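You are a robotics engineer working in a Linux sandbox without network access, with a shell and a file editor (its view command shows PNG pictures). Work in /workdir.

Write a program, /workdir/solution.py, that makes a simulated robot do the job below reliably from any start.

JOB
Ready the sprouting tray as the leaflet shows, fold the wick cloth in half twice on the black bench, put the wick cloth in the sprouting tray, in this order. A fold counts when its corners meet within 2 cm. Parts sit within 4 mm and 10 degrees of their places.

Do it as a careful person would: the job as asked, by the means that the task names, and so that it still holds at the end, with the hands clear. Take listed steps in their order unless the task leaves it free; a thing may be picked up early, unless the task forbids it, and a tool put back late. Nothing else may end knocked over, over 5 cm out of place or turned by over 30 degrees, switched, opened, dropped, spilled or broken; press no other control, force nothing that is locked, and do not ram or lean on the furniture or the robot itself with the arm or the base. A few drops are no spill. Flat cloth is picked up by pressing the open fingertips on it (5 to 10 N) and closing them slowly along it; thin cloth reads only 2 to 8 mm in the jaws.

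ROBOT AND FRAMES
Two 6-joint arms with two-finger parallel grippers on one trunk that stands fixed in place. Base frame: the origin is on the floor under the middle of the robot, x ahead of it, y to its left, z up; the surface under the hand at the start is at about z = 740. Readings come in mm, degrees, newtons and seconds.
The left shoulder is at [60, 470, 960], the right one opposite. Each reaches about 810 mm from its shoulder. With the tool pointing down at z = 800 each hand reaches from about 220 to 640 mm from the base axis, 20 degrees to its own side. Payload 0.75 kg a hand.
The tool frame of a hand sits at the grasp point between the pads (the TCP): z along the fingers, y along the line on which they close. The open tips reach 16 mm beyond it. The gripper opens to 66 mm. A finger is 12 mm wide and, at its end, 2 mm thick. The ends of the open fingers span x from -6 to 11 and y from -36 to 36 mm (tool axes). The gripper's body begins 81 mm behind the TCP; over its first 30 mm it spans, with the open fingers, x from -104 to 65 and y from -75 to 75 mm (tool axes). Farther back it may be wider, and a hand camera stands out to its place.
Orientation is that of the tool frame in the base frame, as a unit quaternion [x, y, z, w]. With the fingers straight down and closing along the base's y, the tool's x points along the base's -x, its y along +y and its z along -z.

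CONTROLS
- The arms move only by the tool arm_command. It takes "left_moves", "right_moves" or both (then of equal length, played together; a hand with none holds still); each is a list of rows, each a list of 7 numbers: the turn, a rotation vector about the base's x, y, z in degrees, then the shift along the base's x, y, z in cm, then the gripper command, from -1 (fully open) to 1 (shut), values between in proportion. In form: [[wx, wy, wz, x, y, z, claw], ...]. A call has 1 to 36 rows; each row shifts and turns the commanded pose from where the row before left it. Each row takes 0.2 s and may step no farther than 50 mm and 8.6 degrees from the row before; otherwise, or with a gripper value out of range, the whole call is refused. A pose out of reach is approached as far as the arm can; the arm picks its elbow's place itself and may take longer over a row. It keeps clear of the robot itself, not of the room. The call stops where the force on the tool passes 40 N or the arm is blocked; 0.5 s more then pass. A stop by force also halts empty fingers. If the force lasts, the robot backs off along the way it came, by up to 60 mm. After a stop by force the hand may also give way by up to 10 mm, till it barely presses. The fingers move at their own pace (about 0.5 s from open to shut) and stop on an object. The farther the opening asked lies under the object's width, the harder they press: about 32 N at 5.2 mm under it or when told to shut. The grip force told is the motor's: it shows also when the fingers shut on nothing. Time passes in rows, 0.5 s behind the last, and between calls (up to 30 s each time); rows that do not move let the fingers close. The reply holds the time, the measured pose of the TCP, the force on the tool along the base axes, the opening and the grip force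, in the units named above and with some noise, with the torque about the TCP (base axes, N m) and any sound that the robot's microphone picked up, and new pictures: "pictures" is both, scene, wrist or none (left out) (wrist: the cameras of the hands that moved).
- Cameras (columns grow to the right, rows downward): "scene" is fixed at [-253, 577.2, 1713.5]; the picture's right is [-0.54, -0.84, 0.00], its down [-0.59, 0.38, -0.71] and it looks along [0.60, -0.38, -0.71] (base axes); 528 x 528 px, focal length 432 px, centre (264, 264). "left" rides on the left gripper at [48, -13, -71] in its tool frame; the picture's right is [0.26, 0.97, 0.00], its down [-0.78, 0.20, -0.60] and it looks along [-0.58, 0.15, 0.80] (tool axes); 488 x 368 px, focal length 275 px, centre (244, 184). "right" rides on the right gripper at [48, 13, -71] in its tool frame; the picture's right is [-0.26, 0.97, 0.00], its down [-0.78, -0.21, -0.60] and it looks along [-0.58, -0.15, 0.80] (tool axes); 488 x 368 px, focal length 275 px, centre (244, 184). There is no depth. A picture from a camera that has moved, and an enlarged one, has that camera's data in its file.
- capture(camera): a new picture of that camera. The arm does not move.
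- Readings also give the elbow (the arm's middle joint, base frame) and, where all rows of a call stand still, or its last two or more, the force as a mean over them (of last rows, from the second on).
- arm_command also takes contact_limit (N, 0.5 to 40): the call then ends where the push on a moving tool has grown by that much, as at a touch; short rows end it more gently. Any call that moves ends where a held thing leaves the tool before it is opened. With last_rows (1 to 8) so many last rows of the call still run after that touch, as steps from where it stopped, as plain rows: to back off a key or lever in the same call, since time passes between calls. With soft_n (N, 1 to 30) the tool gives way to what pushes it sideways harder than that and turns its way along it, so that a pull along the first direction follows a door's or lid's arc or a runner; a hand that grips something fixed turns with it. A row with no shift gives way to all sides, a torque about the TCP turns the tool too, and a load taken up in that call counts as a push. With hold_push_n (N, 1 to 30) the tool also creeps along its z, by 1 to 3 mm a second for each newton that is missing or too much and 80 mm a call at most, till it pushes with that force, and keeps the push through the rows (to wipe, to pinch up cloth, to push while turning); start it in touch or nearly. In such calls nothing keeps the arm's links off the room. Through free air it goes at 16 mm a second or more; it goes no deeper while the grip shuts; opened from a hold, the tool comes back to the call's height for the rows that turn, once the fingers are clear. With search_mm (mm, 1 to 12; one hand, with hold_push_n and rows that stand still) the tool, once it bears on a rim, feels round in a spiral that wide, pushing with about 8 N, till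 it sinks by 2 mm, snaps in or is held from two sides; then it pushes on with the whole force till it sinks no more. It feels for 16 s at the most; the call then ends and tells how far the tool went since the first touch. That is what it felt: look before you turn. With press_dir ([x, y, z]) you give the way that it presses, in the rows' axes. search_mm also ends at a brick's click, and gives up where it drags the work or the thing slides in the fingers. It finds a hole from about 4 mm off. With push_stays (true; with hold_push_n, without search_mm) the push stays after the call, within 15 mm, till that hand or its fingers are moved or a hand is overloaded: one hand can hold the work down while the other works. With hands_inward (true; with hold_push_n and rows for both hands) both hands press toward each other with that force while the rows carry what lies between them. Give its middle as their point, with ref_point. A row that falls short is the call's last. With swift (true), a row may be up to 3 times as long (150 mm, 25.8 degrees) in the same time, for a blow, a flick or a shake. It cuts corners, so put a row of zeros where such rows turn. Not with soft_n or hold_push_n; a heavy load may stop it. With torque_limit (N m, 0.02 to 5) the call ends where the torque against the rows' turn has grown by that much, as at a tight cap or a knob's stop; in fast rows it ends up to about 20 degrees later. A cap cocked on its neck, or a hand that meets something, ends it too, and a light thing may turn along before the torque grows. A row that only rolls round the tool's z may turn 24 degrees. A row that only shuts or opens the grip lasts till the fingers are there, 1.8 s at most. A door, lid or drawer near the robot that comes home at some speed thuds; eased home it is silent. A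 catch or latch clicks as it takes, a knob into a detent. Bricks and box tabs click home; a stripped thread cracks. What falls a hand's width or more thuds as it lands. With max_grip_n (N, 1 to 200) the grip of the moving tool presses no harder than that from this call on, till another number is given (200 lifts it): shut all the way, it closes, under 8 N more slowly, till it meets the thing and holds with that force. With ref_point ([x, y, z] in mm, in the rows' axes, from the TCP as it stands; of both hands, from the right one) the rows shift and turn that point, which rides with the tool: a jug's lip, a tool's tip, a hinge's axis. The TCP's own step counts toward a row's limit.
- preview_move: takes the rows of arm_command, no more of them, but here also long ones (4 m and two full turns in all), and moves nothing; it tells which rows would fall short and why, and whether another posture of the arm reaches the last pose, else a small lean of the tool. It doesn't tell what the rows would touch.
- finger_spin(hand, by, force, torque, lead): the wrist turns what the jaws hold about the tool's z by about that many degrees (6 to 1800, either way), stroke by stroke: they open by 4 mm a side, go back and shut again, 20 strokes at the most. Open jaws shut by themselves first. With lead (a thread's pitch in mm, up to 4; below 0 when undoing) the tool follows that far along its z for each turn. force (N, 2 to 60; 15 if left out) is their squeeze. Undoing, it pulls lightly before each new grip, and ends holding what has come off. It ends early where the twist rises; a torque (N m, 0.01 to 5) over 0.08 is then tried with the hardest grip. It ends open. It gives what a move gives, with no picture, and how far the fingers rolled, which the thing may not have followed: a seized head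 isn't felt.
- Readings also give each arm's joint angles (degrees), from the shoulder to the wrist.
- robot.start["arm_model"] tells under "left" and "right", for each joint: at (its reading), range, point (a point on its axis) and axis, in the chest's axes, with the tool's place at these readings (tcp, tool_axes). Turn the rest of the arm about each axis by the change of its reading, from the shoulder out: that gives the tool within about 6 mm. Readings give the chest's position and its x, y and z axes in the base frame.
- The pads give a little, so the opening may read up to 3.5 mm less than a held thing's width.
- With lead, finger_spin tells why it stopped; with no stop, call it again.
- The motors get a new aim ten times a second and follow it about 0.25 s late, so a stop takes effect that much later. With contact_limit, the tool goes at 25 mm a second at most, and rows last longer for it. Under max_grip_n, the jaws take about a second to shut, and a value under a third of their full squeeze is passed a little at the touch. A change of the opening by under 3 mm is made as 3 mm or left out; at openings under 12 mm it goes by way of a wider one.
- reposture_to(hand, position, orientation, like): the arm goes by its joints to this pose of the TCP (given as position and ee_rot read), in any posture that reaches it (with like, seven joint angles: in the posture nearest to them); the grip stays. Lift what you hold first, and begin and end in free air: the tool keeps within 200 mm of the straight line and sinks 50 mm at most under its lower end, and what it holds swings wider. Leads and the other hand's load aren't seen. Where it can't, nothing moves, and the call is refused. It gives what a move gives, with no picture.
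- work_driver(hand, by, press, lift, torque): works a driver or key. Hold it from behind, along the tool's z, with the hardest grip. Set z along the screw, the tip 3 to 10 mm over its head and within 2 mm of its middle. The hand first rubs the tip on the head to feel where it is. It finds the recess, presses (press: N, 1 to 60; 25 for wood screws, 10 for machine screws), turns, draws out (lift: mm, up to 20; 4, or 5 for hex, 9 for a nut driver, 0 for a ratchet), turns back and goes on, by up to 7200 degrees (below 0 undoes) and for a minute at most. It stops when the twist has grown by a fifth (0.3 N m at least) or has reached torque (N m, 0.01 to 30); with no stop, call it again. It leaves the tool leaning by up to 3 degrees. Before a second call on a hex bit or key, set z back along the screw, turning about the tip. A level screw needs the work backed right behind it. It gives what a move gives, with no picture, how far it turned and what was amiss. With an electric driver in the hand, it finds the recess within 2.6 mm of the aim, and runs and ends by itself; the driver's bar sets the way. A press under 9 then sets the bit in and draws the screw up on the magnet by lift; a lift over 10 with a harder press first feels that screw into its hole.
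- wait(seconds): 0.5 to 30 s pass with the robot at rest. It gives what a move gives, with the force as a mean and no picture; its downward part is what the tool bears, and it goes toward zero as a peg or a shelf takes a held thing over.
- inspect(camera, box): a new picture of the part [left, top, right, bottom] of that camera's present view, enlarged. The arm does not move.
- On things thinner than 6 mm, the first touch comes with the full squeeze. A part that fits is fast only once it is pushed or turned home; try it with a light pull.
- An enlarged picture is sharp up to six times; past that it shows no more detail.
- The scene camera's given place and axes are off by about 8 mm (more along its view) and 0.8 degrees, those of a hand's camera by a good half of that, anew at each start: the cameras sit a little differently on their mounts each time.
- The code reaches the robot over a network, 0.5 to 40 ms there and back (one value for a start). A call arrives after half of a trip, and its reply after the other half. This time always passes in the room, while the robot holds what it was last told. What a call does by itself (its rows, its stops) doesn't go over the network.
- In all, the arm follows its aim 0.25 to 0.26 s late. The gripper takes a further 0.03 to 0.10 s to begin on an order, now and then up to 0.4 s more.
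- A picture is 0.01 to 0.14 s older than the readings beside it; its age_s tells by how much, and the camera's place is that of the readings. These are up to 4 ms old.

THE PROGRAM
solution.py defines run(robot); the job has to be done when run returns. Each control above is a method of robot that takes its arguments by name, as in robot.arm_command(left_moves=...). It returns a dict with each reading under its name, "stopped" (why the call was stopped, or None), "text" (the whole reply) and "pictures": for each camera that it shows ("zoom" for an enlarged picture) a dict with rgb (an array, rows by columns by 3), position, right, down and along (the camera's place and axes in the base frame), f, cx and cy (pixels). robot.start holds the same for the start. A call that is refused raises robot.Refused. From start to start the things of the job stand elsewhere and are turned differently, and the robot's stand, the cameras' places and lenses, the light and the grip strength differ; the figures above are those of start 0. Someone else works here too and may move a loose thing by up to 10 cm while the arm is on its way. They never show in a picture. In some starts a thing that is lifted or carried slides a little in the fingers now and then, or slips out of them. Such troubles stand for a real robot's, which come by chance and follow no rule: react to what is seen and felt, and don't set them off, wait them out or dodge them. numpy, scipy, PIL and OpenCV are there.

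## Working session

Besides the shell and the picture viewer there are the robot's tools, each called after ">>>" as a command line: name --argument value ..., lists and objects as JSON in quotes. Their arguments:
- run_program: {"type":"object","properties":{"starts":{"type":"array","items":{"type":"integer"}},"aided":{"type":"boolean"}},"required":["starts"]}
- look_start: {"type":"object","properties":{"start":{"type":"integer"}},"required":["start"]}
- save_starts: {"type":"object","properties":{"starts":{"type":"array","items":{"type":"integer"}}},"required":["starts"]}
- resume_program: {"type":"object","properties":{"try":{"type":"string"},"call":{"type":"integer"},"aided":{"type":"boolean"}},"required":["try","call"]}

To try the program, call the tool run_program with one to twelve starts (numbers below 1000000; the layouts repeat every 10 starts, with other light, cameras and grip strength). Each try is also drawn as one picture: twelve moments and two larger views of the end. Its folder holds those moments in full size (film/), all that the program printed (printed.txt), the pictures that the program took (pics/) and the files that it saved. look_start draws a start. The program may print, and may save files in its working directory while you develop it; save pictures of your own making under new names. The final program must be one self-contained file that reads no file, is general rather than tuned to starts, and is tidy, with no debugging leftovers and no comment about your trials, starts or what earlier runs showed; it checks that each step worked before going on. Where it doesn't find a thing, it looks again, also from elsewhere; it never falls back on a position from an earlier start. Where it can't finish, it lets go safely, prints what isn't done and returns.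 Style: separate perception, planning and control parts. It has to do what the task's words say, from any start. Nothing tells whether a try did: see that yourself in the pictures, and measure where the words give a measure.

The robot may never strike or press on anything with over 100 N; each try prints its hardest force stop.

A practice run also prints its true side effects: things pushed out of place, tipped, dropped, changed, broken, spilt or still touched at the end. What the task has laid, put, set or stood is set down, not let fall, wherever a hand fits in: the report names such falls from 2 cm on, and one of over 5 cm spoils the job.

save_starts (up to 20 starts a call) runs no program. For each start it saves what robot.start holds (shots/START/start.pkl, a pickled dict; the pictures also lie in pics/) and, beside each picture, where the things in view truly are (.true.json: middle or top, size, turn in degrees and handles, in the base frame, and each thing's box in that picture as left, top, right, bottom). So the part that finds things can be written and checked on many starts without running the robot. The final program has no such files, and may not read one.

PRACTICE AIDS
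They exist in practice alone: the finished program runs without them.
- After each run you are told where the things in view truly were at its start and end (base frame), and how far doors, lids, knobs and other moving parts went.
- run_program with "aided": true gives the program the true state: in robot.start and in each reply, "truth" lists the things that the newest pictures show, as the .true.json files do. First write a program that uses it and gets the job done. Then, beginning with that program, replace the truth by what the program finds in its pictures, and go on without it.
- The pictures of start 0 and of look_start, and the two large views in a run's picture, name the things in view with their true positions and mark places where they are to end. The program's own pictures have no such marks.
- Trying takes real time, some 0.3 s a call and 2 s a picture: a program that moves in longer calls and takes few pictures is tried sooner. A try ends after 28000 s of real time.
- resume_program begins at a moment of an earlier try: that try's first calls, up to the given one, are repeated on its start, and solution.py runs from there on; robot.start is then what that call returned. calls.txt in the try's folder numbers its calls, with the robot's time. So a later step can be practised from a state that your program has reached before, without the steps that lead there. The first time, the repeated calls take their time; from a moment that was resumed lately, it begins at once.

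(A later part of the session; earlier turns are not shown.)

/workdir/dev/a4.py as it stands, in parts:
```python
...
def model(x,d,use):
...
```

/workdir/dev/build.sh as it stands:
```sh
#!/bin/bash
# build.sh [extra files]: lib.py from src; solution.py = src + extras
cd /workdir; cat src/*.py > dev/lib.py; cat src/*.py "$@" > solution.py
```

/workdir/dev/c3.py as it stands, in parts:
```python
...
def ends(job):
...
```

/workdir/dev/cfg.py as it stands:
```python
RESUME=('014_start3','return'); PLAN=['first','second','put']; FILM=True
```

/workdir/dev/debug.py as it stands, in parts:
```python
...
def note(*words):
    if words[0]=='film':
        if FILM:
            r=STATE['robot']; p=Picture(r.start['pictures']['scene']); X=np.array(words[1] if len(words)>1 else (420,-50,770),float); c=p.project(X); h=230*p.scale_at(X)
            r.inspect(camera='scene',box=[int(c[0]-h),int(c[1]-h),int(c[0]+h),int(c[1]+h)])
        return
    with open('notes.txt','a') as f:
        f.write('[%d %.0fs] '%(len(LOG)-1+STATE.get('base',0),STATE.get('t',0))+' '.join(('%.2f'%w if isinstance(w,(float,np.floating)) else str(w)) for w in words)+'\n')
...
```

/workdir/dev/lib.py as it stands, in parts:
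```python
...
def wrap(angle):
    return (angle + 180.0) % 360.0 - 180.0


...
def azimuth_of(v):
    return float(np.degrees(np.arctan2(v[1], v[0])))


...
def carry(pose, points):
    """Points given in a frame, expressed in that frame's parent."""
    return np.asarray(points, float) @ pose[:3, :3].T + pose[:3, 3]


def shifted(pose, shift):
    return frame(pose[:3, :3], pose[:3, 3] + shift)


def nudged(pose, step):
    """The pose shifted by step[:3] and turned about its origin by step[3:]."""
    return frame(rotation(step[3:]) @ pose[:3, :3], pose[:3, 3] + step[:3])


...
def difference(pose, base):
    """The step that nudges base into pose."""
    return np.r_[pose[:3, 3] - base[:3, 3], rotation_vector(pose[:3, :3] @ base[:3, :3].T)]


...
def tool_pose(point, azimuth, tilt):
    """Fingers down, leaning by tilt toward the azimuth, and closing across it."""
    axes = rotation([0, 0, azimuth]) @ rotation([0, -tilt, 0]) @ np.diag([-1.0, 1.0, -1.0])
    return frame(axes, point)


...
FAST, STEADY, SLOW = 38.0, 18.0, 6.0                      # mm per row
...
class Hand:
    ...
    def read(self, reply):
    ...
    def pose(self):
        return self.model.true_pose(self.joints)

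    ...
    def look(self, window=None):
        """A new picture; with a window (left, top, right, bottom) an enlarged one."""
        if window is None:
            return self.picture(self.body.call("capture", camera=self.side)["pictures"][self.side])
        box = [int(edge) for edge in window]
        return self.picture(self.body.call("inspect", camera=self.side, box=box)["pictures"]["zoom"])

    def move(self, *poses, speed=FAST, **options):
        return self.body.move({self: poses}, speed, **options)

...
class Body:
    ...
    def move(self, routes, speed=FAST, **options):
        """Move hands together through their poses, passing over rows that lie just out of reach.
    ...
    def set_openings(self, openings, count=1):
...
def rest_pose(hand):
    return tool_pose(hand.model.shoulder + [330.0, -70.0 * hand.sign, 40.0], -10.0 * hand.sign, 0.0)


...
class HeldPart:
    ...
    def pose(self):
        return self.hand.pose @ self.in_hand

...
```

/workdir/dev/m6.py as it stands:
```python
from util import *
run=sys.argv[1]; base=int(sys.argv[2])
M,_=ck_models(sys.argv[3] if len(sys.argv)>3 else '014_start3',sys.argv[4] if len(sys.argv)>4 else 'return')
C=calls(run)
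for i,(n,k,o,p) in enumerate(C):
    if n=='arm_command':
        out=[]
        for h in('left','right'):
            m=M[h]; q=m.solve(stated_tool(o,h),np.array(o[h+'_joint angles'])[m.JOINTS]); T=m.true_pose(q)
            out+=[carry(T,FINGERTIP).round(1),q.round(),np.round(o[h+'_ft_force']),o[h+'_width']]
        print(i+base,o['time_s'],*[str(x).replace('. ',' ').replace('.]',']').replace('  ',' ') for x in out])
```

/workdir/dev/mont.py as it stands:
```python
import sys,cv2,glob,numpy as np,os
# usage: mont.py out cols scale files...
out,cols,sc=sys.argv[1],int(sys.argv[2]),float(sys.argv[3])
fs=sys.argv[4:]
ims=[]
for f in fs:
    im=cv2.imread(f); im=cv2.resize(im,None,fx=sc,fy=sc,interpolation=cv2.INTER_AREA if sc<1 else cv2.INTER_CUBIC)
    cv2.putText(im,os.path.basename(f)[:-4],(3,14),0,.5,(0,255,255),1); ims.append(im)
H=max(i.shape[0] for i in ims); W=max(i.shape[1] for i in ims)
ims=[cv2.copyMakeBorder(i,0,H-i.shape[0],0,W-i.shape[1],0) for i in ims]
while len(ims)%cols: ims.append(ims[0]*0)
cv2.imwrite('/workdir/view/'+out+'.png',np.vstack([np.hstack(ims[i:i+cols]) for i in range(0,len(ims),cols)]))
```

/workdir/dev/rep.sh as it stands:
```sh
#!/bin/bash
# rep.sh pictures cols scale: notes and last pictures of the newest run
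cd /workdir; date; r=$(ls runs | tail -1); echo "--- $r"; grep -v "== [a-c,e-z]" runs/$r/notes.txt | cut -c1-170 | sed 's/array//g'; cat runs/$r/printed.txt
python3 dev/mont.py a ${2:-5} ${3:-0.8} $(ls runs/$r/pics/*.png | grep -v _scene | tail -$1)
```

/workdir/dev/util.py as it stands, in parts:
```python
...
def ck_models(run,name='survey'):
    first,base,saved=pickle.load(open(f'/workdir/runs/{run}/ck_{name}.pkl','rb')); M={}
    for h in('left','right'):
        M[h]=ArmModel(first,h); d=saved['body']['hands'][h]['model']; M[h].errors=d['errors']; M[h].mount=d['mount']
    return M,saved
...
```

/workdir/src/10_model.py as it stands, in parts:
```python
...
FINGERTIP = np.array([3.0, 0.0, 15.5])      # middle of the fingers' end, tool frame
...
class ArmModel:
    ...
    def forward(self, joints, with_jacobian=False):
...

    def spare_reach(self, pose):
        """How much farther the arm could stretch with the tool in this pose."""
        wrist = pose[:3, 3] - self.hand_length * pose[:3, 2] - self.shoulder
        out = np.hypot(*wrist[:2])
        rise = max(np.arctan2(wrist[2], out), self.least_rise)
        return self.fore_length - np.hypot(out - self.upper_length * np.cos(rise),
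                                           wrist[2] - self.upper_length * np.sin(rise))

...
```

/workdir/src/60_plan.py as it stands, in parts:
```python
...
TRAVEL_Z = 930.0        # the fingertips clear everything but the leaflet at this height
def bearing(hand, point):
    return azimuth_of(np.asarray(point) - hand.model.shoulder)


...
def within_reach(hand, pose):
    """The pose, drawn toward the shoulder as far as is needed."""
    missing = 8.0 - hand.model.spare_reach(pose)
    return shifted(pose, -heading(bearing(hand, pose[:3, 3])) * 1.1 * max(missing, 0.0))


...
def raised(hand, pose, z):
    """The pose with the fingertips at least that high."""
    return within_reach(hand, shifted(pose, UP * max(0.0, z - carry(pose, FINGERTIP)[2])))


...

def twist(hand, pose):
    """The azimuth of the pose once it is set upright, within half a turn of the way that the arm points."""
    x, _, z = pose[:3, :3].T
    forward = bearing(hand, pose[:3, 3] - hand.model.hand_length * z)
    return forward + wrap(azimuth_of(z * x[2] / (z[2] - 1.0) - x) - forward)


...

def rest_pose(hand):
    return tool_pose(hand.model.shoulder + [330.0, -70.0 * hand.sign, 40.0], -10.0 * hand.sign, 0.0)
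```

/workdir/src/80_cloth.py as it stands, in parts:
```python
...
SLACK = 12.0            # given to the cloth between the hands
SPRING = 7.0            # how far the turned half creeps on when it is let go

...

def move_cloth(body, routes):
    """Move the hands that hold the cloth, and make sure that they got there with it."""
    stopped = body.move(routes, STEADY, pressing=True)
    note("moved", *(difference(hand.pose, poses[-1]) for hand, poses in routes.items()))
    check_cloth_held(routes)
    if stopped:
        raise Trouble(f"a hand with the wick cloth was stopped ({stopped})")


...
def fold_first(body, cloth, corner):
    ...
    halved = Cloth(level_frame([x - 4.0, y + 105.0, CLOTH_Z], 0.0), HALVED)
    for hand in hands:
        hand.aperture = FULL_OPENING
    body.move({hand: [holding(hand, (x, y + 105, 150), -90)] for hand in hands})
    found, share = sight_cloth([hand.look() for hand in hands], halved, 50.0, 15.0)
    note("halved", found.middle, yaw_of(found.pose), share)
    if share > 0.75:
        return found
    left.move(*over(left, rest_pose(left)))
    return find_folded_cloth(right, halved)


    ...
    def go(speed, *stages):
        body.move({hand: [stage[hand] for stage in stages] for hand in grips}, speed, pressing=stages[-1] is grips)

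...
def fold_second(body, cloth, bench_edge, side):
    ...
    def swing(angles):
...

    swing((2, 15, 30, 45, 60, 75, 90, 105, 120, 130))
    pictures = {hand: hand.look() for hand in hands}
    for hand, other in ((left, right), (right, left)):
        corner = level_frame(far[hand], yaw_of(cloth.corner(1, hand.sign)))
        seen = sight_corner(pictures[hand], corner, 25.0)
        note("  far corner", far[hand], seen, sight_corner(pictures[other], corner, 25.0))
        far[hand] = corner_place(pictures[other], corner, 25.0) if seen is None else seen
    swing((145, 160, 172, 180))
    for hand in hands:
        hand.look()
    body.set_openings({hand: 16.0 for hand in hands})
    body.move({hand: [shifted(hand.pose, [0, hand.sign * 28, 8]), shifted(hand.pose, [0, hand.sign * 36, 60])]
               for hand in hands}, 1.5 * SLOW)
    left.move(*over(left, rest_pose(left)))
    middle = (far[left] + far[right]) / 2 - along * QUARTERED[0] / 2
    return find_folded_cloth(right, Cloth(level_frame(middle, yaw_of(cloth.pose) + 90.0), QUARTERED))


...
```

View /workdir/view/a.png

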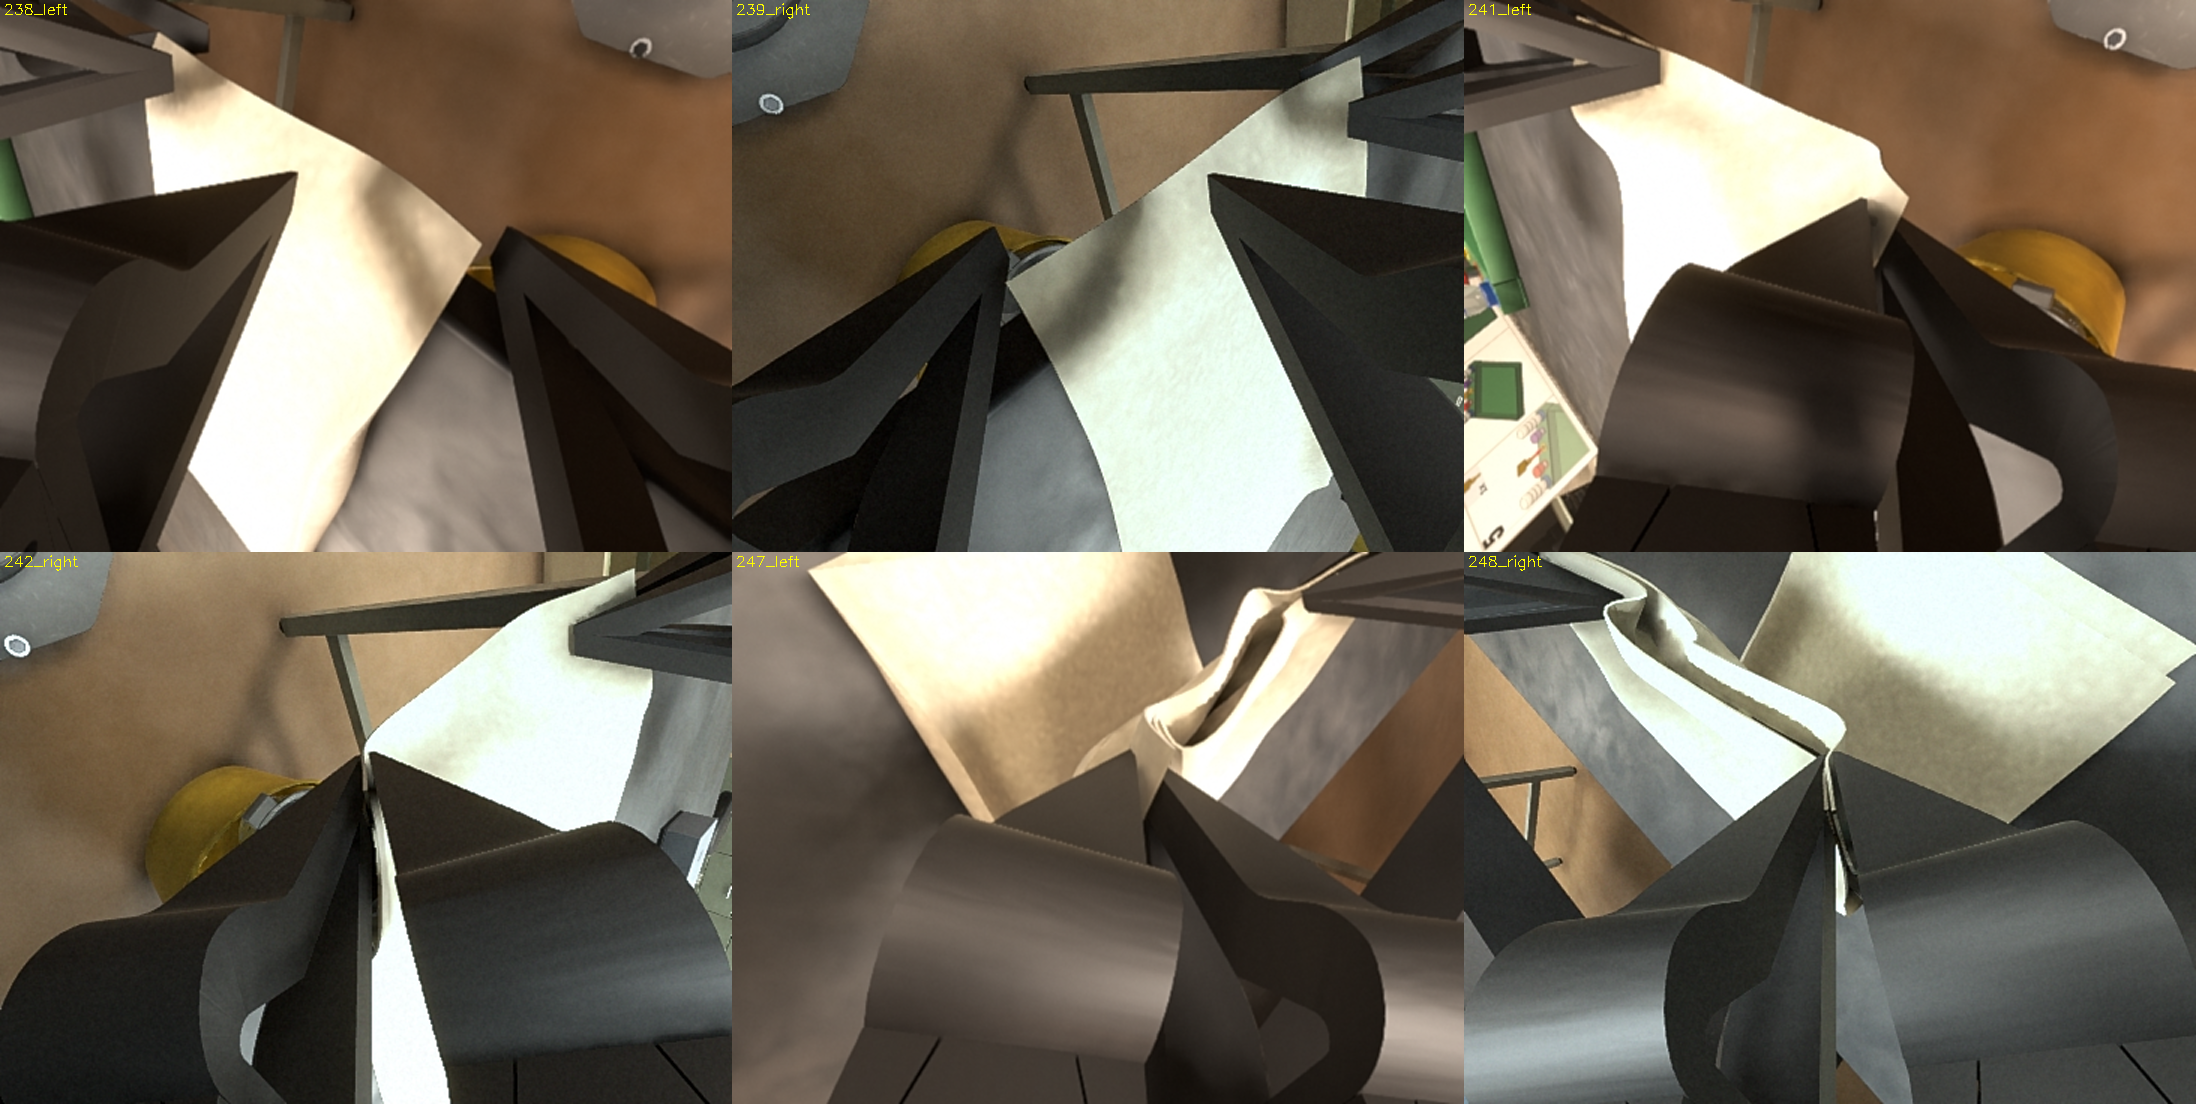

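```bash
cd /workdir && ls runs | tail -14; grep -v "== [a-c,e-z]" runs/054_start3/notes.txt | cut -c1-170 | sed 's/array//g' | tail -32; cd dev; python3 m6.py 054_start3 169 | tail -14
```

```text
047_start3
048_start3
049_start3
050_start3
051_start3
052_start3
053_start3
054_start3
055_start3
056_start3
057_start3
058_start3
059_start3
060_start3
[182 268s]    TRUE [[240,51,760],[543,50,753],[549,57,762],[248,60,761]] top 908 open 0.09 spread 309
[184 272s]    TRUE [[240,13,737],[543,7,741],[548,5,741],[247,17,739]] top 757 open 0.51 spread 308
[188 277s]    TRUE [[238,17,736],[540,19,741],[544,18,741],[244,20,738]] top 755 open 0.53 spread 306
[189 277s] halved [397.8 -47.  741.5] -1.00 1.00
[190 277s] == done first 
[192 285s]   corner -1 1.00 [247.1  28.6 741.5] [240.5  24.3 741.5]
[192 285s]   edge 269.00 [287.   25.6 741.5]
[193 285s]   lean 42.00 3.00
[194 285s]   corner -1 -1.00 [ 244.5 -117.3  741.5] [ 251.1 -120.6  741.5]
[194 285s]   edge 266.50 [ 284.5 -115.6  741.5]
[195 285s]    text: right hand would fall short: row 1 (row 1: the arm would meet the robot's body; short by 7.0 mm and 1.0 degrees; no clear posture reaches the last pos
[196 285s]   lean 42.00 0.00
[197 288s] beside [-2.5 -1.3 -2.7  0.2  0.2 -0.4] [-1.6  3.6  5. ]
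[197 288s] beside [ 2.2 -0.1 -0.3 -0.2  0.1 -0.2] [-1.9 -3.1  4.1]
[198 291s] at [ 0.5  0.4 -0.6  0.3 -0.4 -0.5] [-2.8  6.3  4.1]
[199 291s] at [-0.1 -2.1 -1.  -0.3 -0.3 -0.1] [-1.4 -3.9  1.9]
[201 292s] closed 1.60
[202 292s]    TRUE [[237,4,751],[523,20,741],[528,20,741],[244,10,758]] top 762 open 0.50 spread 291
[202 292s] closed 2.00
[204 299s] swing [ 0.1 -0.6 -2.9] [-1.2  1.6 -4. ]
[205 299s]    TRUE [[384,-6,872],[523,20,741],[528,20,742],[387,8,866]] top 872 open 0.31 spread 146
[206 305s] swing [-0.7 -2.3 -6.7] [-5.2  4.5 -8.1]
[207 305s]    TRUE [[508,-14,830],[521,22,741],[525,22,742],[496,0,832]] top 836 open 0.25 spread 40
[208 305s]   far corner [544.4  20.3 741.5] [528.8  26.5 741.5]
[209 305s]   far corner [ 555.  -120.9  741.5] None
[210 307s] swing [ 1.5 -0.2 -5.6] [-9.5  9.8 -5.4]
[211 307s]    TRUE [[521,-6,770],[520,22,741],[525,24,742],[508,7,771]] top 781 open 0.25 spread 30
[211 307s] placed [ 1.5 -0.2 -5.6  2.5  0.7 -0.3] [-9.8  5.9  3.8]
[211 307s] placed [-9.5  9.8 -5.4 -1.7  1.3  1.7] [-10.6  -3.1   4.3]
[215 318s]    TRUE [[538,23,747],[521,23,741],[526,25,742],[528,23,750]] top 781 open 0.27 spread 17
[216 318s] quartered [468.9 -51.5 741.5] 4.00 0.83
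[217 318s] == done second 
183 272.4 [ 260.2 -114.6 743 ] [70 64 41 5 66 67] [ 1 -4 2] 1.6 [ 537.7 -121.5 742.1] [ 35  65  39  3  76 -150] [-8 -4 2] 1.6
185 273.8 [ 259.4 -114.3 743 ] [70 64 41 5 66 67] [-3 7 -0] 23.6 [ 538.8 -121.8 741.2] [ 35  65  39  3  76 -150] [7 6 3] 23.6
186 276.1 [ 261.4 -110.9 804.4] [70 62 33 4 79 69] [ 1 0 -4] 23.6 [ 538.9 -122.5 803.3] [ 34  65  29  4  90 -150] [ 0 1 -4] 24.0
187 277.4 [260.5 -60.9 891.1] [69 50 40 1 90 68] [ 6 -17  0] 66.0 [544 -56.6 889.6] [ 36  53  36  12  76 -148] [14 10 -1] 65.6
191 285.0 [260.2 63.7 801.7] [ 53 22 124 93 23 -33] [ 0 -2 3] 52.0 [ 257.8 -146.3 804.7] [ 42 15 135 81 30 -37] [-1 0 3] 51.6
197 288.4 [245.4 28.3 739.4] [ 59 35 120 127 23 -64] [-2 4 5] 52.0 [ 247.7 -127.8 744.7] [ 46 29 136 119 33 -73] [-2 -3 4] 51.6
198 290.6 [250.5  0 739.3] [ 61 37 114 122 19 -57] [-3 6 4] 51.6 [247.4 -99.8 741.9] [ 50 31 131 120 31 -71] [-1 -4 2] 51.6
201 292.4 [249.9 -2.1 740.1] [ 61 37 113 123 19 -57] [-2 2 3] 1.6 [245.5 -96.3 742.5] [ 51 31 131 121 31 -71] [-2 -2 3] 2.0
204 299.3 [390.3 -10.9 856.8] [42 36 98 96 40 49] [-6 4 2] 1.6 [400.3 -91.5 858.2] [ 29 29 111 91 51 38] [-6 -1 2] 1.6
206 304.8 [503.7 -14.2 814.1] [ 38 56 52 38 54 167] [-10  7  2] 1.6 [523.6 -91.1 815.2] [ 28 47 70 43 55 147] [-9 -3 2] 1.6
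210 307.1 [515.7 -6.3 754 ] [ 37 63 50 41 51 167] [-10  6  4] 1.6 [547.3 -80.2 756.7] [ 27 59 58 43 55 151] [-11 -3  4] 1.6
212 314.0 [515.6 -6.2 754.1] [ 37 63 50 41 51 167] [-8 7 3] 14.0 [557.7 -91.9 753.5] [ 26 60 58 43 55 152] [1 1 2] 14.0
213 316.8 [514.5 39.5 793.4] [ 34 54 60 39 54 166] [12 -8 -5] 14.0 [ 554.8 -137.4 791.9] [ 22 52 64 40 60 151] [11 5 -5] 14.0
214 318.2 [511.8 32.4 872.9] [ 35 46 59 35 58 154] [ 4 -3 -5] 66.0 [ 514.5 -127  875.4] [ 26 36 77 38 58 138] [11 5 -2] 66.0
```

```bash
cd /workdir && cat src/40_cloth.py; cat src/00_geometry.py | grep -A3 "^def \|^[A-Z_]* =" | head -150
```

```text
# ============================================================================
# Perception: the cloth and the bench's edge
# ============================================================================

CLOTH_Z = BENCH_Z + 1.5
OPEN, HALVED, QUARTERED = (304.0, 304.0), (304.0, 146.0), (146.0, 146.0)


@dataclass
class Cloth:
    """The cloth's outline: a rectangle about the origin of a level frame."""
    pose: np.ndarray
    size: tuple

    @property
    def middle(self):
        return self.pose[:3, 3]

    def corner(self, along, across):
        """The frame of a corner, given by two signs; its x axis points into the cloth."""
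        place = [along * self.size[0] / 2, across * self.size[1] / 2, 0.0]
        return self.pose @ level_frame(place, azimuth_of([-along, -across]))

    def outline(self):
        """Points on the outline, and the direction into the cloth at each."""
        points, inward = [], []
        for axis in (0, 1):
            out, along = np.eye(3)[axis], np.eye(3)[1 - axis]
            count = int(self.size[1 - axis] / 18)
            steps = np.linspace(-1, 1, count)[:, None] * (self.size[1 - axis] / 2 - 12) * along
            for sign in (1, -1):
                points.append(steps + sign * out * self.size[axis] / 2)
                inward.append(np.tile(-sign * out, (count, 1)))
        return np.vstack(points), np.vstack(inward)


def match_outline(pictures, outline, pose, span, turn, gap):
    """Shift and turn an outline till it is bright inside and dark outside, a gap from it.

    Returns its pose, and for each of its points in how many pictures it was in view and was so.
    """
    points, inward = outline
    step = gap * 0.7
    shifts = grid(span * heading(0), span * heading(90), step)
    count = int(np.ceil(np.radians(turn) * np.abs(points).max() / step))
    lights = [cv2.GaussianBlur(colour_features(picture.rgb)[..., 2], (0, 0), 1.0) for picture in pictures]
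    trials = []
    for yaw in np.linspace(-turn, turn, 2 * count + 1):
        trial = pose @ level_frame([0, 0, 0], yaw)
        inner, outer = (carry(trial, points + sign * gap * inward) + shifts[:, None] for sign in (1, -1))
        score = seen = matched = 0
        for picture, light in zip(pictures, lights):
            a, b = picture.project(inner), picture.project(outer)
            shown = picture.shows(a) & picture.shows(b)
            contrast = picture.lookup(light, a) - picture.lookup(light, b) - 0.09
            score = score + (np.clip(contrast, -0.09, 0.12) * shown).sum(1)
            seen, matched = seen + shown, matched + (shown & (contrast > 0))
        best = score.argmax()
        trials.append((score[best], shifted(trial, shifts[best]), seen[best], matched[best]))
    return max(trials, key=lambda trial: trial[0])[1:]


def sight_cloth(pictures, cloth, span, turn):
    """The cloth near where it is believed to be, and the share of its outline that lies as it should."""
    outline = cloth.outline()
    pose, _, _ = match_outline(pictures, outline, cloth.pose, span, turn, 13.0)
    pose, _, _ = match_outline(pictures, outline, pose, 14.0, 5.0, 4.0)
    _, seen, matched = match_outline(pictures, outline, pose, 0.0, 0.0, 12.0)
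    sides = sum(matched[outline[1] @ heading(azimuth) > 0.9].sum() >= 2 for azimuth in (0, 90, 180, 270))
    return Cloth(pose, cloth.size), float(matched.sum() / seen.sum()) if sides >= 3 else 0.0


def trace_hem(picture, start, along, inward, reach):
    """The line of the cloth's edge over 32 mm from a point near it: a point on it and its direction, or None."""
    steps, offsets = np.arange(4.0, 37.0, 2.0), np.arange(-reach, reach, 0.25)
    pixels = picture.project(start + steps[:, None, None] * along + offsets[:, None] * inward)
    light = picture.sample(pixels).mean(-1)
    slopes = gaussian_filter1d(light, 3.0, axis=1, order=1) * picture.shows(pixels)
    best = slopes.argmax(1)
    clear = (slopes.max(1) > 0.008 * light.max(1)) & (best > 0) & (best < len(offsets) - 1)
    if clear.sum() < 6:
        return None
    slope, offset = theilslopes(offsets[best][clear], steps[clear], method="joint")[:2]
    if np.sum(clear & (np.abs(offsets[best] - offset - slope * steps) < 1.5)) < 6:
        return None
    return start + offset * inward, along + slope * inward


def sight_corner(picture, corner, span):
    """Where a corner of the cloth is, given its believed frame; None if it is not seen."""
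    legs, steps = np.array([heading(45), heading(-45)]), np.arange(4.0, 44.0, 2.0)
    outline = ((legs[:, None] * steps[:, None]).reshape(-1, 3), np.repeat(legs[::-1], len(steps), 0))
    pose, _, _ = match_outline([picture], outline, corner, span, 14.0, 2.5)
    legs = legs @ pose[:3, :3].T
    hems = [trace_hem(picture, pose[:3, 3], along, inward, 8.0) for along, inward in (legs, legs[::-1])]
    if hems[0] is None or hems[1] is None:
        return None
    (first, one_way), (second, other_way) = hems
    return first + one_way * np.cross(second - first, other_way)[2] / np.cross(one_way, other_way)[2]


def sight_hem(picture, point, inward, span):
    """Where the cloth's edge passes the point, else the point itself."""
    along = np.cross(UP, inward)
    hem = trace_hem(picture, point - 20.0 * along, along, inward, span)
    return point if hem is None else hem[0] + 20.0 * hem[1]


def sight_bench_edge(picture, point, span, length):
    """The x at which the bench's top ends toward the robot, within a span of the point; None if it is not seen."""
    offsets = np.arange(span, -span, -0.5)
    lines = np.linspace(-length / 2, length / 2, 15)[:, None, None] * heading(90) + offsets[:, None] * heading(0)
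    pixels = picture.project(np.r_[point[:2], BENCH_Z] + lines)
    shown = cv2.erode(picture.shows(pixels).astype(np.uint8), np.ones((1, 13))) > 0
    slopes = gaussian_filter1d(colour_features(picture.sample(pixels)), 2.0, axis=1, order=1)
    strength = np.linalg.norm((slopes * shown[..., None]).sum(0), axis=-1) / np.maximum(shown.sum(0), 6)
    peaks = (strength > max(0.012, 0.3 * strength.max())) & (strength > np.roll(strength, -1))
    return float(point[0] + offsets[peaks.argmax()]) if peaks.any() else None


BENCH_Z = 740.0
UP = np.array([0.0, 0.0, 1.0])


def unit(v):
    v = np.asarray(v, float)
    return v / np.maximum(np.linalg.norm(v, axis=-1, keepdims=True), 1e-12)

--
def wrap(angle):
    return (angle + 180.0) % 360.0 - 180.0


def heading(azimuth):
    return np.array([np.cos(np.radians(azimuth)), np.sin(np.radians(azimuth)), 0.0])


def azimuth_of(v):
    return float(np.degrees(np.arctan2(v[1], v[0])))


def angle_between(a, b):
    return float(np.degrees(np.arccos(np.clip(unit(a) @ unit(b), -1.0, 1.0))))


def rotation(vector):
    """Rotation matrix of a rotation vector given in degrees."""
    return cv2.Rodrigues(np.radians(np.asarray(vector, float)))[0]

--
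def rotation_vector(matrix):
    return Rotation.from_matrix(matrix).as_rotvec(degrees=True)


def frame(axes=None, origin=(0.0, 0.0, 0.0)):
    pose = np.eye(4)
    if axes is not None:
        pose[:3, :3] = axes
--
def level_frame(origin, yaw):
    return frame(rotation([0, 0, yaw]), origin)


def inverse(pose):
    return frame(pose[:3, :3].T, -pose[:3, :3].T @ pose[:3, 3])


def carry(pose, points):
    """Points given in a frame, expressed in that frame's parent."""
    return np.asarray(points, float) @ pose[:3, :3].T + pose[:3, 3]

--
def shifted(pose, shift):
    return frame(pose[:3, :3], pose[:3, 3] + shift)


def nudged(pose, step):
    """The pose shifted by step[:3] and turned about its origin by step[3:]."""
    return frame(rotation(step[3:]) @ pose[:3, :3], pose[:3, 3] + step[:3])

--
def turned(pose, vector, pivot):
    turn = rotation(vector)
    return frame(turn, pivot - turn @ pivot) @ pose

--
def difference(pose, base):
    """The step that nudges base into pose."""
    return np.r_[pose[:3, 3] - base[:3, 3], rotation_vector(pose[:3, :3] @ base[:3, :3].T)]

--
def yaw_of(pose):
    return azimuth_of(pose[:3, 0])


def tool_pose(point, azimuth, tilt):
    """Fingers down, leaning by tilt toward the azimuth, and closing across it."""
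    axes = rotation([0, 0, azimuth]) @ rotation([0, -tilt, 0]) @ np.diag([-1.0, 1.0, -1.0])
    return frame(axes, point)
```

```bash
cd /workdir && python3 - <<'E'
import re
p='src/60_plan.py'; s=open(p).read()
a=s.index('def twist'); b=s.index('def rest_pose')
s=s[:a]+'''def twist(pose, about):
    """The azimuth of the pose once it is set upright, within half a turn of a given one."""
    x, _, z = pose[:3, :3].T
    return about + wrap(azimuth_of(z * x[2] / (z[2] - 1.0) - x) - about)


def over(hand, pose, z=TRAVEL_Z):
    """A route to the pose that crosses the bench at that height, and turns the wrist the way that it can go."""
    start, end = raised(hand, hand.pose, z), raised(hand, pose, z)
    middle = nudged(start, difference(end, start) / 2)
    first, last = twist(start, hand.model.winding(hand.joints)), twist(end, bearing(hand, end[:3, 3]))
    if abs(last - first) > 120.0:
        middle = within_reach(hand, tool_pose(middle[:3, 3], (first + last) / 2, 0.0))
    return [start, middle, end, pose]


'''+s[b:]
open(p,'w').write(s)
p='src/10_model.py'; s=open(p).read()
s=s.replace('''    def spare_reach(self, pose):''','''    def winding(self, joints):
        """Roughly the tool's azimuth, counted on past half a turn."""
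        return self.axes[0, 2] * (joints[0] - joints[5] - joints[3] * np.cos(np.radians(joints[4])))

    def spare_reach(self, pose):''')
open(p,'w').write(s)
p='src/80_cloth.py'; s=open(p).read()
s=s.replace("SPRING = 7.0 ","SPRING = 2.0 ")
s=s.replace('''        move_cloth(body, routes)
        note("film")

    swing((2''','''        move_cloth(body, routes)
        note("film")
        return {hand: poses[-1] for hand, poses in routes.items()}

    swing((2''')
s=s.replace('''    swing((145, 160, 172, 180))
    for hand in hands:
        hand.look()
    body.set_openings({hand: 16.0 for hand in hands})
    body.move({hand: [shifted(hand.pose, [0, hand.sign * 28, 8]), shifted(hand.pose, [0, hand.sign * 36, 60])]
               for hand in hands}, 1.5 * SLOW)
''','''    ends = swing((145, 160, 172, 180))
    lags = {hand: (carry(pose, FINGERTIP) - hand.tip) @ along for hand, pose in ends.items()}
    if max(map(abs, lags.values())) > 2.0:
        move_cloth(body, {hand: [shifted(hand.pose, along * lag)] for hand, lag in lags.items()})
    for hand in hands:
        note("landed", hand.tip, carry(ends[hand], FINGERTIP)); hand.look()
    body.set_openings({hand: 16.0 for hand in hands})
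    body.move({hand: [shifted(hand.pose, [0, hand.sign * 24, 14])] for hand in hands}, SLOW, opening=36.0)
    body.move({hand: [shifted(hand.pose, [0, hand.sign * 16, 50])] for hand in hands}, STEADY)
''')
open(p,'w').write(s)
E
echo "RESUME=('060_start3','first'); PLAN=['second','put']; FILM=True" > dev/cfg.py; dev/build.sh dev/debug.py dev/cfg.py; cd dev; python3 - <<'E'
from util import *
M,_=ck_models('014_start3','return')
for h in M:
    m=M[h]; print(h,m.axes.round(2).tolist())
    for q in ([38,62,53,40,49,163],[33,45,77,-2,59,-61],[60,38,112,108,23,-48],[70,63,43,2,66,66]):
        q=np.array(q,float); print(m.winding(q),twist(m.forward(q),m.winding(q)))
E
```

```text
left [[0.0, 0.0, -1.0], [-0.52, 0.86, 0.0], [-0.52, 0.86, 0.0], [-0.85, -0.52, 0.07], [-0.52, 0.86, 0.0], [0.03, 0.01, 1.0]]
151.2423611596203 147.66568368394212
-95.0300761498201 -95.00777231524052
-8.585475827136435 -5.981463804524424
-3.1865267138483997 -3.2728764466121785
right [[0.0, 0.0, 1.0], [-0.45, 0.89, 0.0], [-0.45, 0.89, 0.0], [0.89, 0.45, -0.02], [-0.45, 0.89, -0.0], [-0.02, -0.01, -1.0]]
-151.2423611596203 -147.65906098768468
95.0300761498201 95.00782912178198
8.585475827136435 5.98704985443419
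3.1865267138483997 3.2734116849331993
```

```bash
cd /workdir && python3 - <<'E'
p='src/80_cloth.py'; s=open(p).read()
a=s.index("    lags = {hand: (carry(pose"); b=s.index("    left.move(*over(left, rest_pose(left)))\n    middle")
s=s[:a]+'''    lags = {hand: (carry(pose, FINGERTIP) - hand.tip) @ along for hand, pose in ends.items()}
    note("lags", *lags.values())
    if max(map(abs, lags.values())) > 2.0:
        ends = {hand: shifted(ends[hand], along * lags[hand]) for hand in hands}
        move_cloth(body, {hand: [pose] for hand, pose in ends.items()})
    for hand in hands:
        note("landed", hand.tip, carry(ends[hand], FINGERTIP)); hand.look()
    body.set_openings({hand: 16.0 for hand in hands})
    body.move({hand: [shifted(pose, [0, hand.sign * 24, 12])] for hand, pose in ends.items()}, SLOW, opening=36.0)
    body.move({hand: [shifted(pose, [0, hand.sign * 40, 60])] for hand, pose in ends.items()}, STEADY)
'''+s[b:]
open(p,'w').write(s)
E
dev/build.sh dev/debug.py dev/cfg.py
```

```text
(no output)
```

>>> resume_program --try "060_start3" --call 193 --aided true

```text
start 3: the program ran to its end; ended at 411 s after 87 calls; force stops 0; side effects: none; picture: runs/061_start3/film.png
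truly, at the start (base frame, mm): sprouting tray middle [488.0, -394.0, 753.0], turned -87.0 degrees; drip feeder middle [664.0, 218.0, 789.0], turned -105.0 degrees; dial thermometer middle [479.0, 269.0, 769.0], turned -105.0 degrees; name stake middle [571.0, 244.0, 774.0], turned -105.0 degrees; moisture meter middle [525.0, 256.0, 769.0], turned -105.0 degrees; drip feeder middle [618.0, 231.0, 789.0], turned -105.0 degrees; wick cloth middle [486.0, -56.0, 740.0], its own corners [[325.0, 97.0, 741.0], [333.0, -206.0, 741.0], [637.0, -203.0, 741.0], [629.0, 99.0, 741.0]], 100% lying open; black bench top [615.0, -95.0, 740.0], turned -90.0 degrees; sprouting tray top [466.0, -395.0, 744.0], turned -87.0 degrees
truly, at the end (base frame, mm): sprouting tray middle [486.0, -394.0, 753.0], turned -87.0 degrees; drip feeder middle [591.0, -296.0, 789.0], turned -86.0 degrees; dial thermometer middle [593.0, -342.0, 769.0], turned -86.0 degrees; name stake middle [596.0, -388.0, 774.0], turned -87.0 degrees; moisture meter middle [598.0, -434.0, 769.0], turned -88.0 degrees; drip feeder middle [601.0, -479.0, 789.0], turned -87.0 degrees; wick cloth middle [484.0, -382.0, 749.0], its own corners [[541.0, -458.0, 745.0], [524.0, -466.0, 750.0], [524.0, -455.0, 747.0], [539.0, -455.0, 746.0]], 25% lying open; black bench top [615.0, -95.0, 740.0], turned -90.0 degrees; sprouting tray top [465.0, -395.0, 744.0], turned -87.0 degrees; socket block middle [570.0, 246.0, 753.0], turned -105.0 degrees; leaflet middle [820.0, -319.0, 873.0], turned -84.0 degrees
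```

```bash
cd /workdir && dev/rep.sh 28 7 0.6
```

```text
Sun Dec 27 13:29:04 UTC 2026
--- 061_start3
[195 286s]    TRUE [[550,-22,741],[248,-22,735],[243,-27,735],[544,-21,742]] top 755 open 0.54 spread 307
[195 286s]   overhang left [242.6 124.2 741.5] 268.00 [286.  120.9 741.5] 25.35
[196 286s]   overhang right [241.  -28.5 741.5] 265.00 [283.  -26.3 741.5] 23.99
[197 286s]   lean 42.00 3.00
[198 286s]    text: right hand would fall short: row 1 (row 1: the arm would meet the robot's body; short by 9.0 mm and 0.0 degrees; no clear posture reaches the last pos
[199 286s]   lean 42.00 0.00
[201 292s] at [-7.3  2.  -0.5  0.4  0.4 -0.8] [-10.8   9.8  13.7]
[202 292s]    TRUE [[550,-22,741],[248,-22,735],[243,-27,736],[544,-21,742]] top 755 open 0.54 spread 307
[202 292s] at [-13.9   0.4  -3.1  -0.3   0.7   1.1] [-14.  -15.3  14.8]
[204 294s] closed 2.00 [ 0.  -0.4 -0.5  0.1 -0.1 -0.2]
[205 294s]    TRUE [[544,-21,741],[250,-12,752],[246,-15,758],[538,-21,742]] top 762 open 0.52 spread 298
[205 294s] closed 2.00 [-1.7  3.  -1.3  0.4 -0.   0.6]
[208 306s] moved [-2.5 -1.5 -5.   1.9  0.8 -1. ] [-1.5  2.  -7.8 -2.6  0.8  0.7]
[209 306s]    TRUE [[534,-24,741],[471,6,848],[473,2,852],[528,-23,742]] top 860 open 0.28 spread 70
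[210 306s]    TRUE [[534,-24,741],[471,6,847],[472,2,852],[528,-23,742]] top 860 open 0.28 spread 70
[211 306s]   far corner [536.5 131.2 741.5] [543.6 127.3 741.5] None
[211 306s]   far corner [534.8 -16.  741.5] [533.1 -20.  741.5] None
[212 309s] moved [-3.  -0.3 -7.1  2.   1.1 -0.6] [-1.6  3.4 -7.5 -2.3  1.   0.8]
[213 309s]    TRUE [[535,-24,741],[517,4,767],[518,0,771],[529,-23,742]] top 776 open 0.26 spread 33
[213 309s] lags 3.35 1.80
[214 310s] moved [-3.7 -0.7 -4.6  2.1  0.8 -0.7] [-2.1  2.5 -6.2 -2.4  1.   0.8]
[214 310s] landed [526.1 101.8 757.5] [530.1 102.1 762.5]
[215 310s]    TRUE [[535,-26,741],[518,3,768],[519,-1,772],[529,-24,742]] top 778 open 0.26 spread 34
[215 310s] landed [515.2  16.1 752.1] [517.6  14.  758.8]
[216 310s]    TRUE [[535,-25,741],[518,3,768],[519,-1,772],[529,-24,742]] top 778 open 0.26 spread 33
[221 325s]    text: right hand out of reach, approached as far as the arm can: row 12 (row 12: the arm is stretched; short by 1.0 mm and 3.0 degrees)
[223 332s]    TRUE [[536,-44,741],[525,-31,755],[527,-34,750],[530,-43,742]] top 768 open 0.26 spread 17
[223 332s] folded [474.3  59.5 741.5] 79.83 0.70
[225 334s] folded [474.7  59.5 741.5] 77.62 0.84
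[226 334s] == done second 
[229 340s] pressed [-1.   0.7  1.9  0.1 -0.7  0.4] [-2.7 -2.4  7.9]
[230 340s]    TRUE [[538,-42,741],[527,-26,759],[529,-29,753],[532,-40,742]] top 768 open 0.26 spread 19
[232 349s] slid [-0.1 -3.9  2.  -2.   0.1  1. ] [ 5.3  5.  -3.3]
[233 349s]    TRUE [[275,-146,741],[278,-133,755],[282,-133,747],[276,-140,742]] top 768 open 0.26 spread 15
[237 355s]    TRUE [[275,-146,741],[278,-133,754],[282,-133,747],[276,-140,742]] top 768 open 0.26 spread 15
[237 355s]   overhang right [ 265.7 -146.5  741.5] 266.00 [ 284.  -145.2  741.5] 0.26
[240 361s] pressed [ 2.4  2.5 -1.2 -0.1 -0.4 -0.3] [-3.3 -7.2  6.9]
[241 361s]    TRUE [[275,-146,741],[277,-133,751],[281,-132,745],[276,-140,742]] top 768 open 0.26 spread 15
[242 362s] slid [ 0.6 -0.9  0.  -0.5  0.  -0.4] [ 3.6  6.3 -0.9]
[243 362s]    TRUE [[250,-146,741],[252,-133,751],[256,-132,745],[251,-139,742]] top 768 open 0.26 spread 15
[247 368s]    TRUE [[248,-147,740],[249,-134,750],[255,-133,745],[249,-140,741]] top 768 open 0.27 spread 16
[247 368s]   overhang right [ 248.6 -146.6  741.5] 266.00 [ 284.  -144.5  741.5] 17.36
[250 374s] pressed [ 1.9  0.1 -1.3 -0.2 -0.1 -0.1] [-2.4 -4.   6. ]
[251 374s]    TRUE [[248,-147,740],[251,-135,752],[255,-133,746],[249,-140,741]] top 768 open 0.27 spread 16
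[252 375s] slid [ 2.2 -1.1  0.2 -0.1 -0.  -0.6] [5.1 5.  0.4]
[253 375s]    TRUE [[242,-147,739],[244,-135,751],[249,-133,746],[243,-141,740]] top 768 open 0.27 spread 16
[254 376s] slid [ 0.8 -0.8  0.1 -0.1  0.  -0.4] [4.7 5.4 0.8]
[258 382s]    TRUE [[239,-147,735],[240,-135,748],[245,-133,743],[240,-140,736]] top 768 open 0.26 spread 15
[258 382s]   overhang right [ 237.9 -148.9  741.5] 266.00 [ 284.  -144.2  741.5] 28.13
[259 382s]    text: right hand would fall short: row 1 (row 1: the arm would meet the robot's body; short by 4.0 mm and 0.0 degrees; no clear posture reaches the last pos
[260 382s]   lean 42.00 0.00
[262 387s] at [-12.7  -5.7  -2.6  -0.7   0.9   0.4] [-17.4 -16.   21. ]
[264 394s] closed 4.00 [-2.5  0.3 -1.3 -0.1 -0.3  0.6]
[265 394s]    TRUE [[243,-130,749],[244,-128,752],[254,-126,746],[246,-128,750]] top 774 open 0.23 spread 12
[266 400s] moved [-0.9  0.5 -0.9  0.8  1.8  0.1]
[267 400s]    TRUE [[354,-274,802],[352,-273,803],[354,-262,798],[354,-268,801]] top 813 open 0.21 spread 12
[269 402s] moved [-2.1  1.4 -1.7  0.3  2.5  0.2]
[270 402s]    TRUE [[408,-332,802],[405,-332,804],[402,-321,799],[406,-327,801]] top 815 open 0.20 spread 13
[271 402s]    TRUE [[408,-332,802],[405,-332,804],[403,-321,799],[406,-327,801]] top 815 open 0.19 spread 12
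[272 406s] moved [-3.1  6.6 -0.8  0.6  2.1  0.9]
[273 406s]    TRUE [[508,-458,770],[505,-457,770],[505,-446,766],[506,-453,770]] top 784 open 0.22 spread 12
[278 411s]    TRUE [[541,-458,745],[524,-466,750],[524,-455,747],[539,-455,746]] top 772 open 0.25 spread 19
[278 411s] laid [18.7 24.5  2.1] -14.67 0.93
[280 411s] == done put 
```

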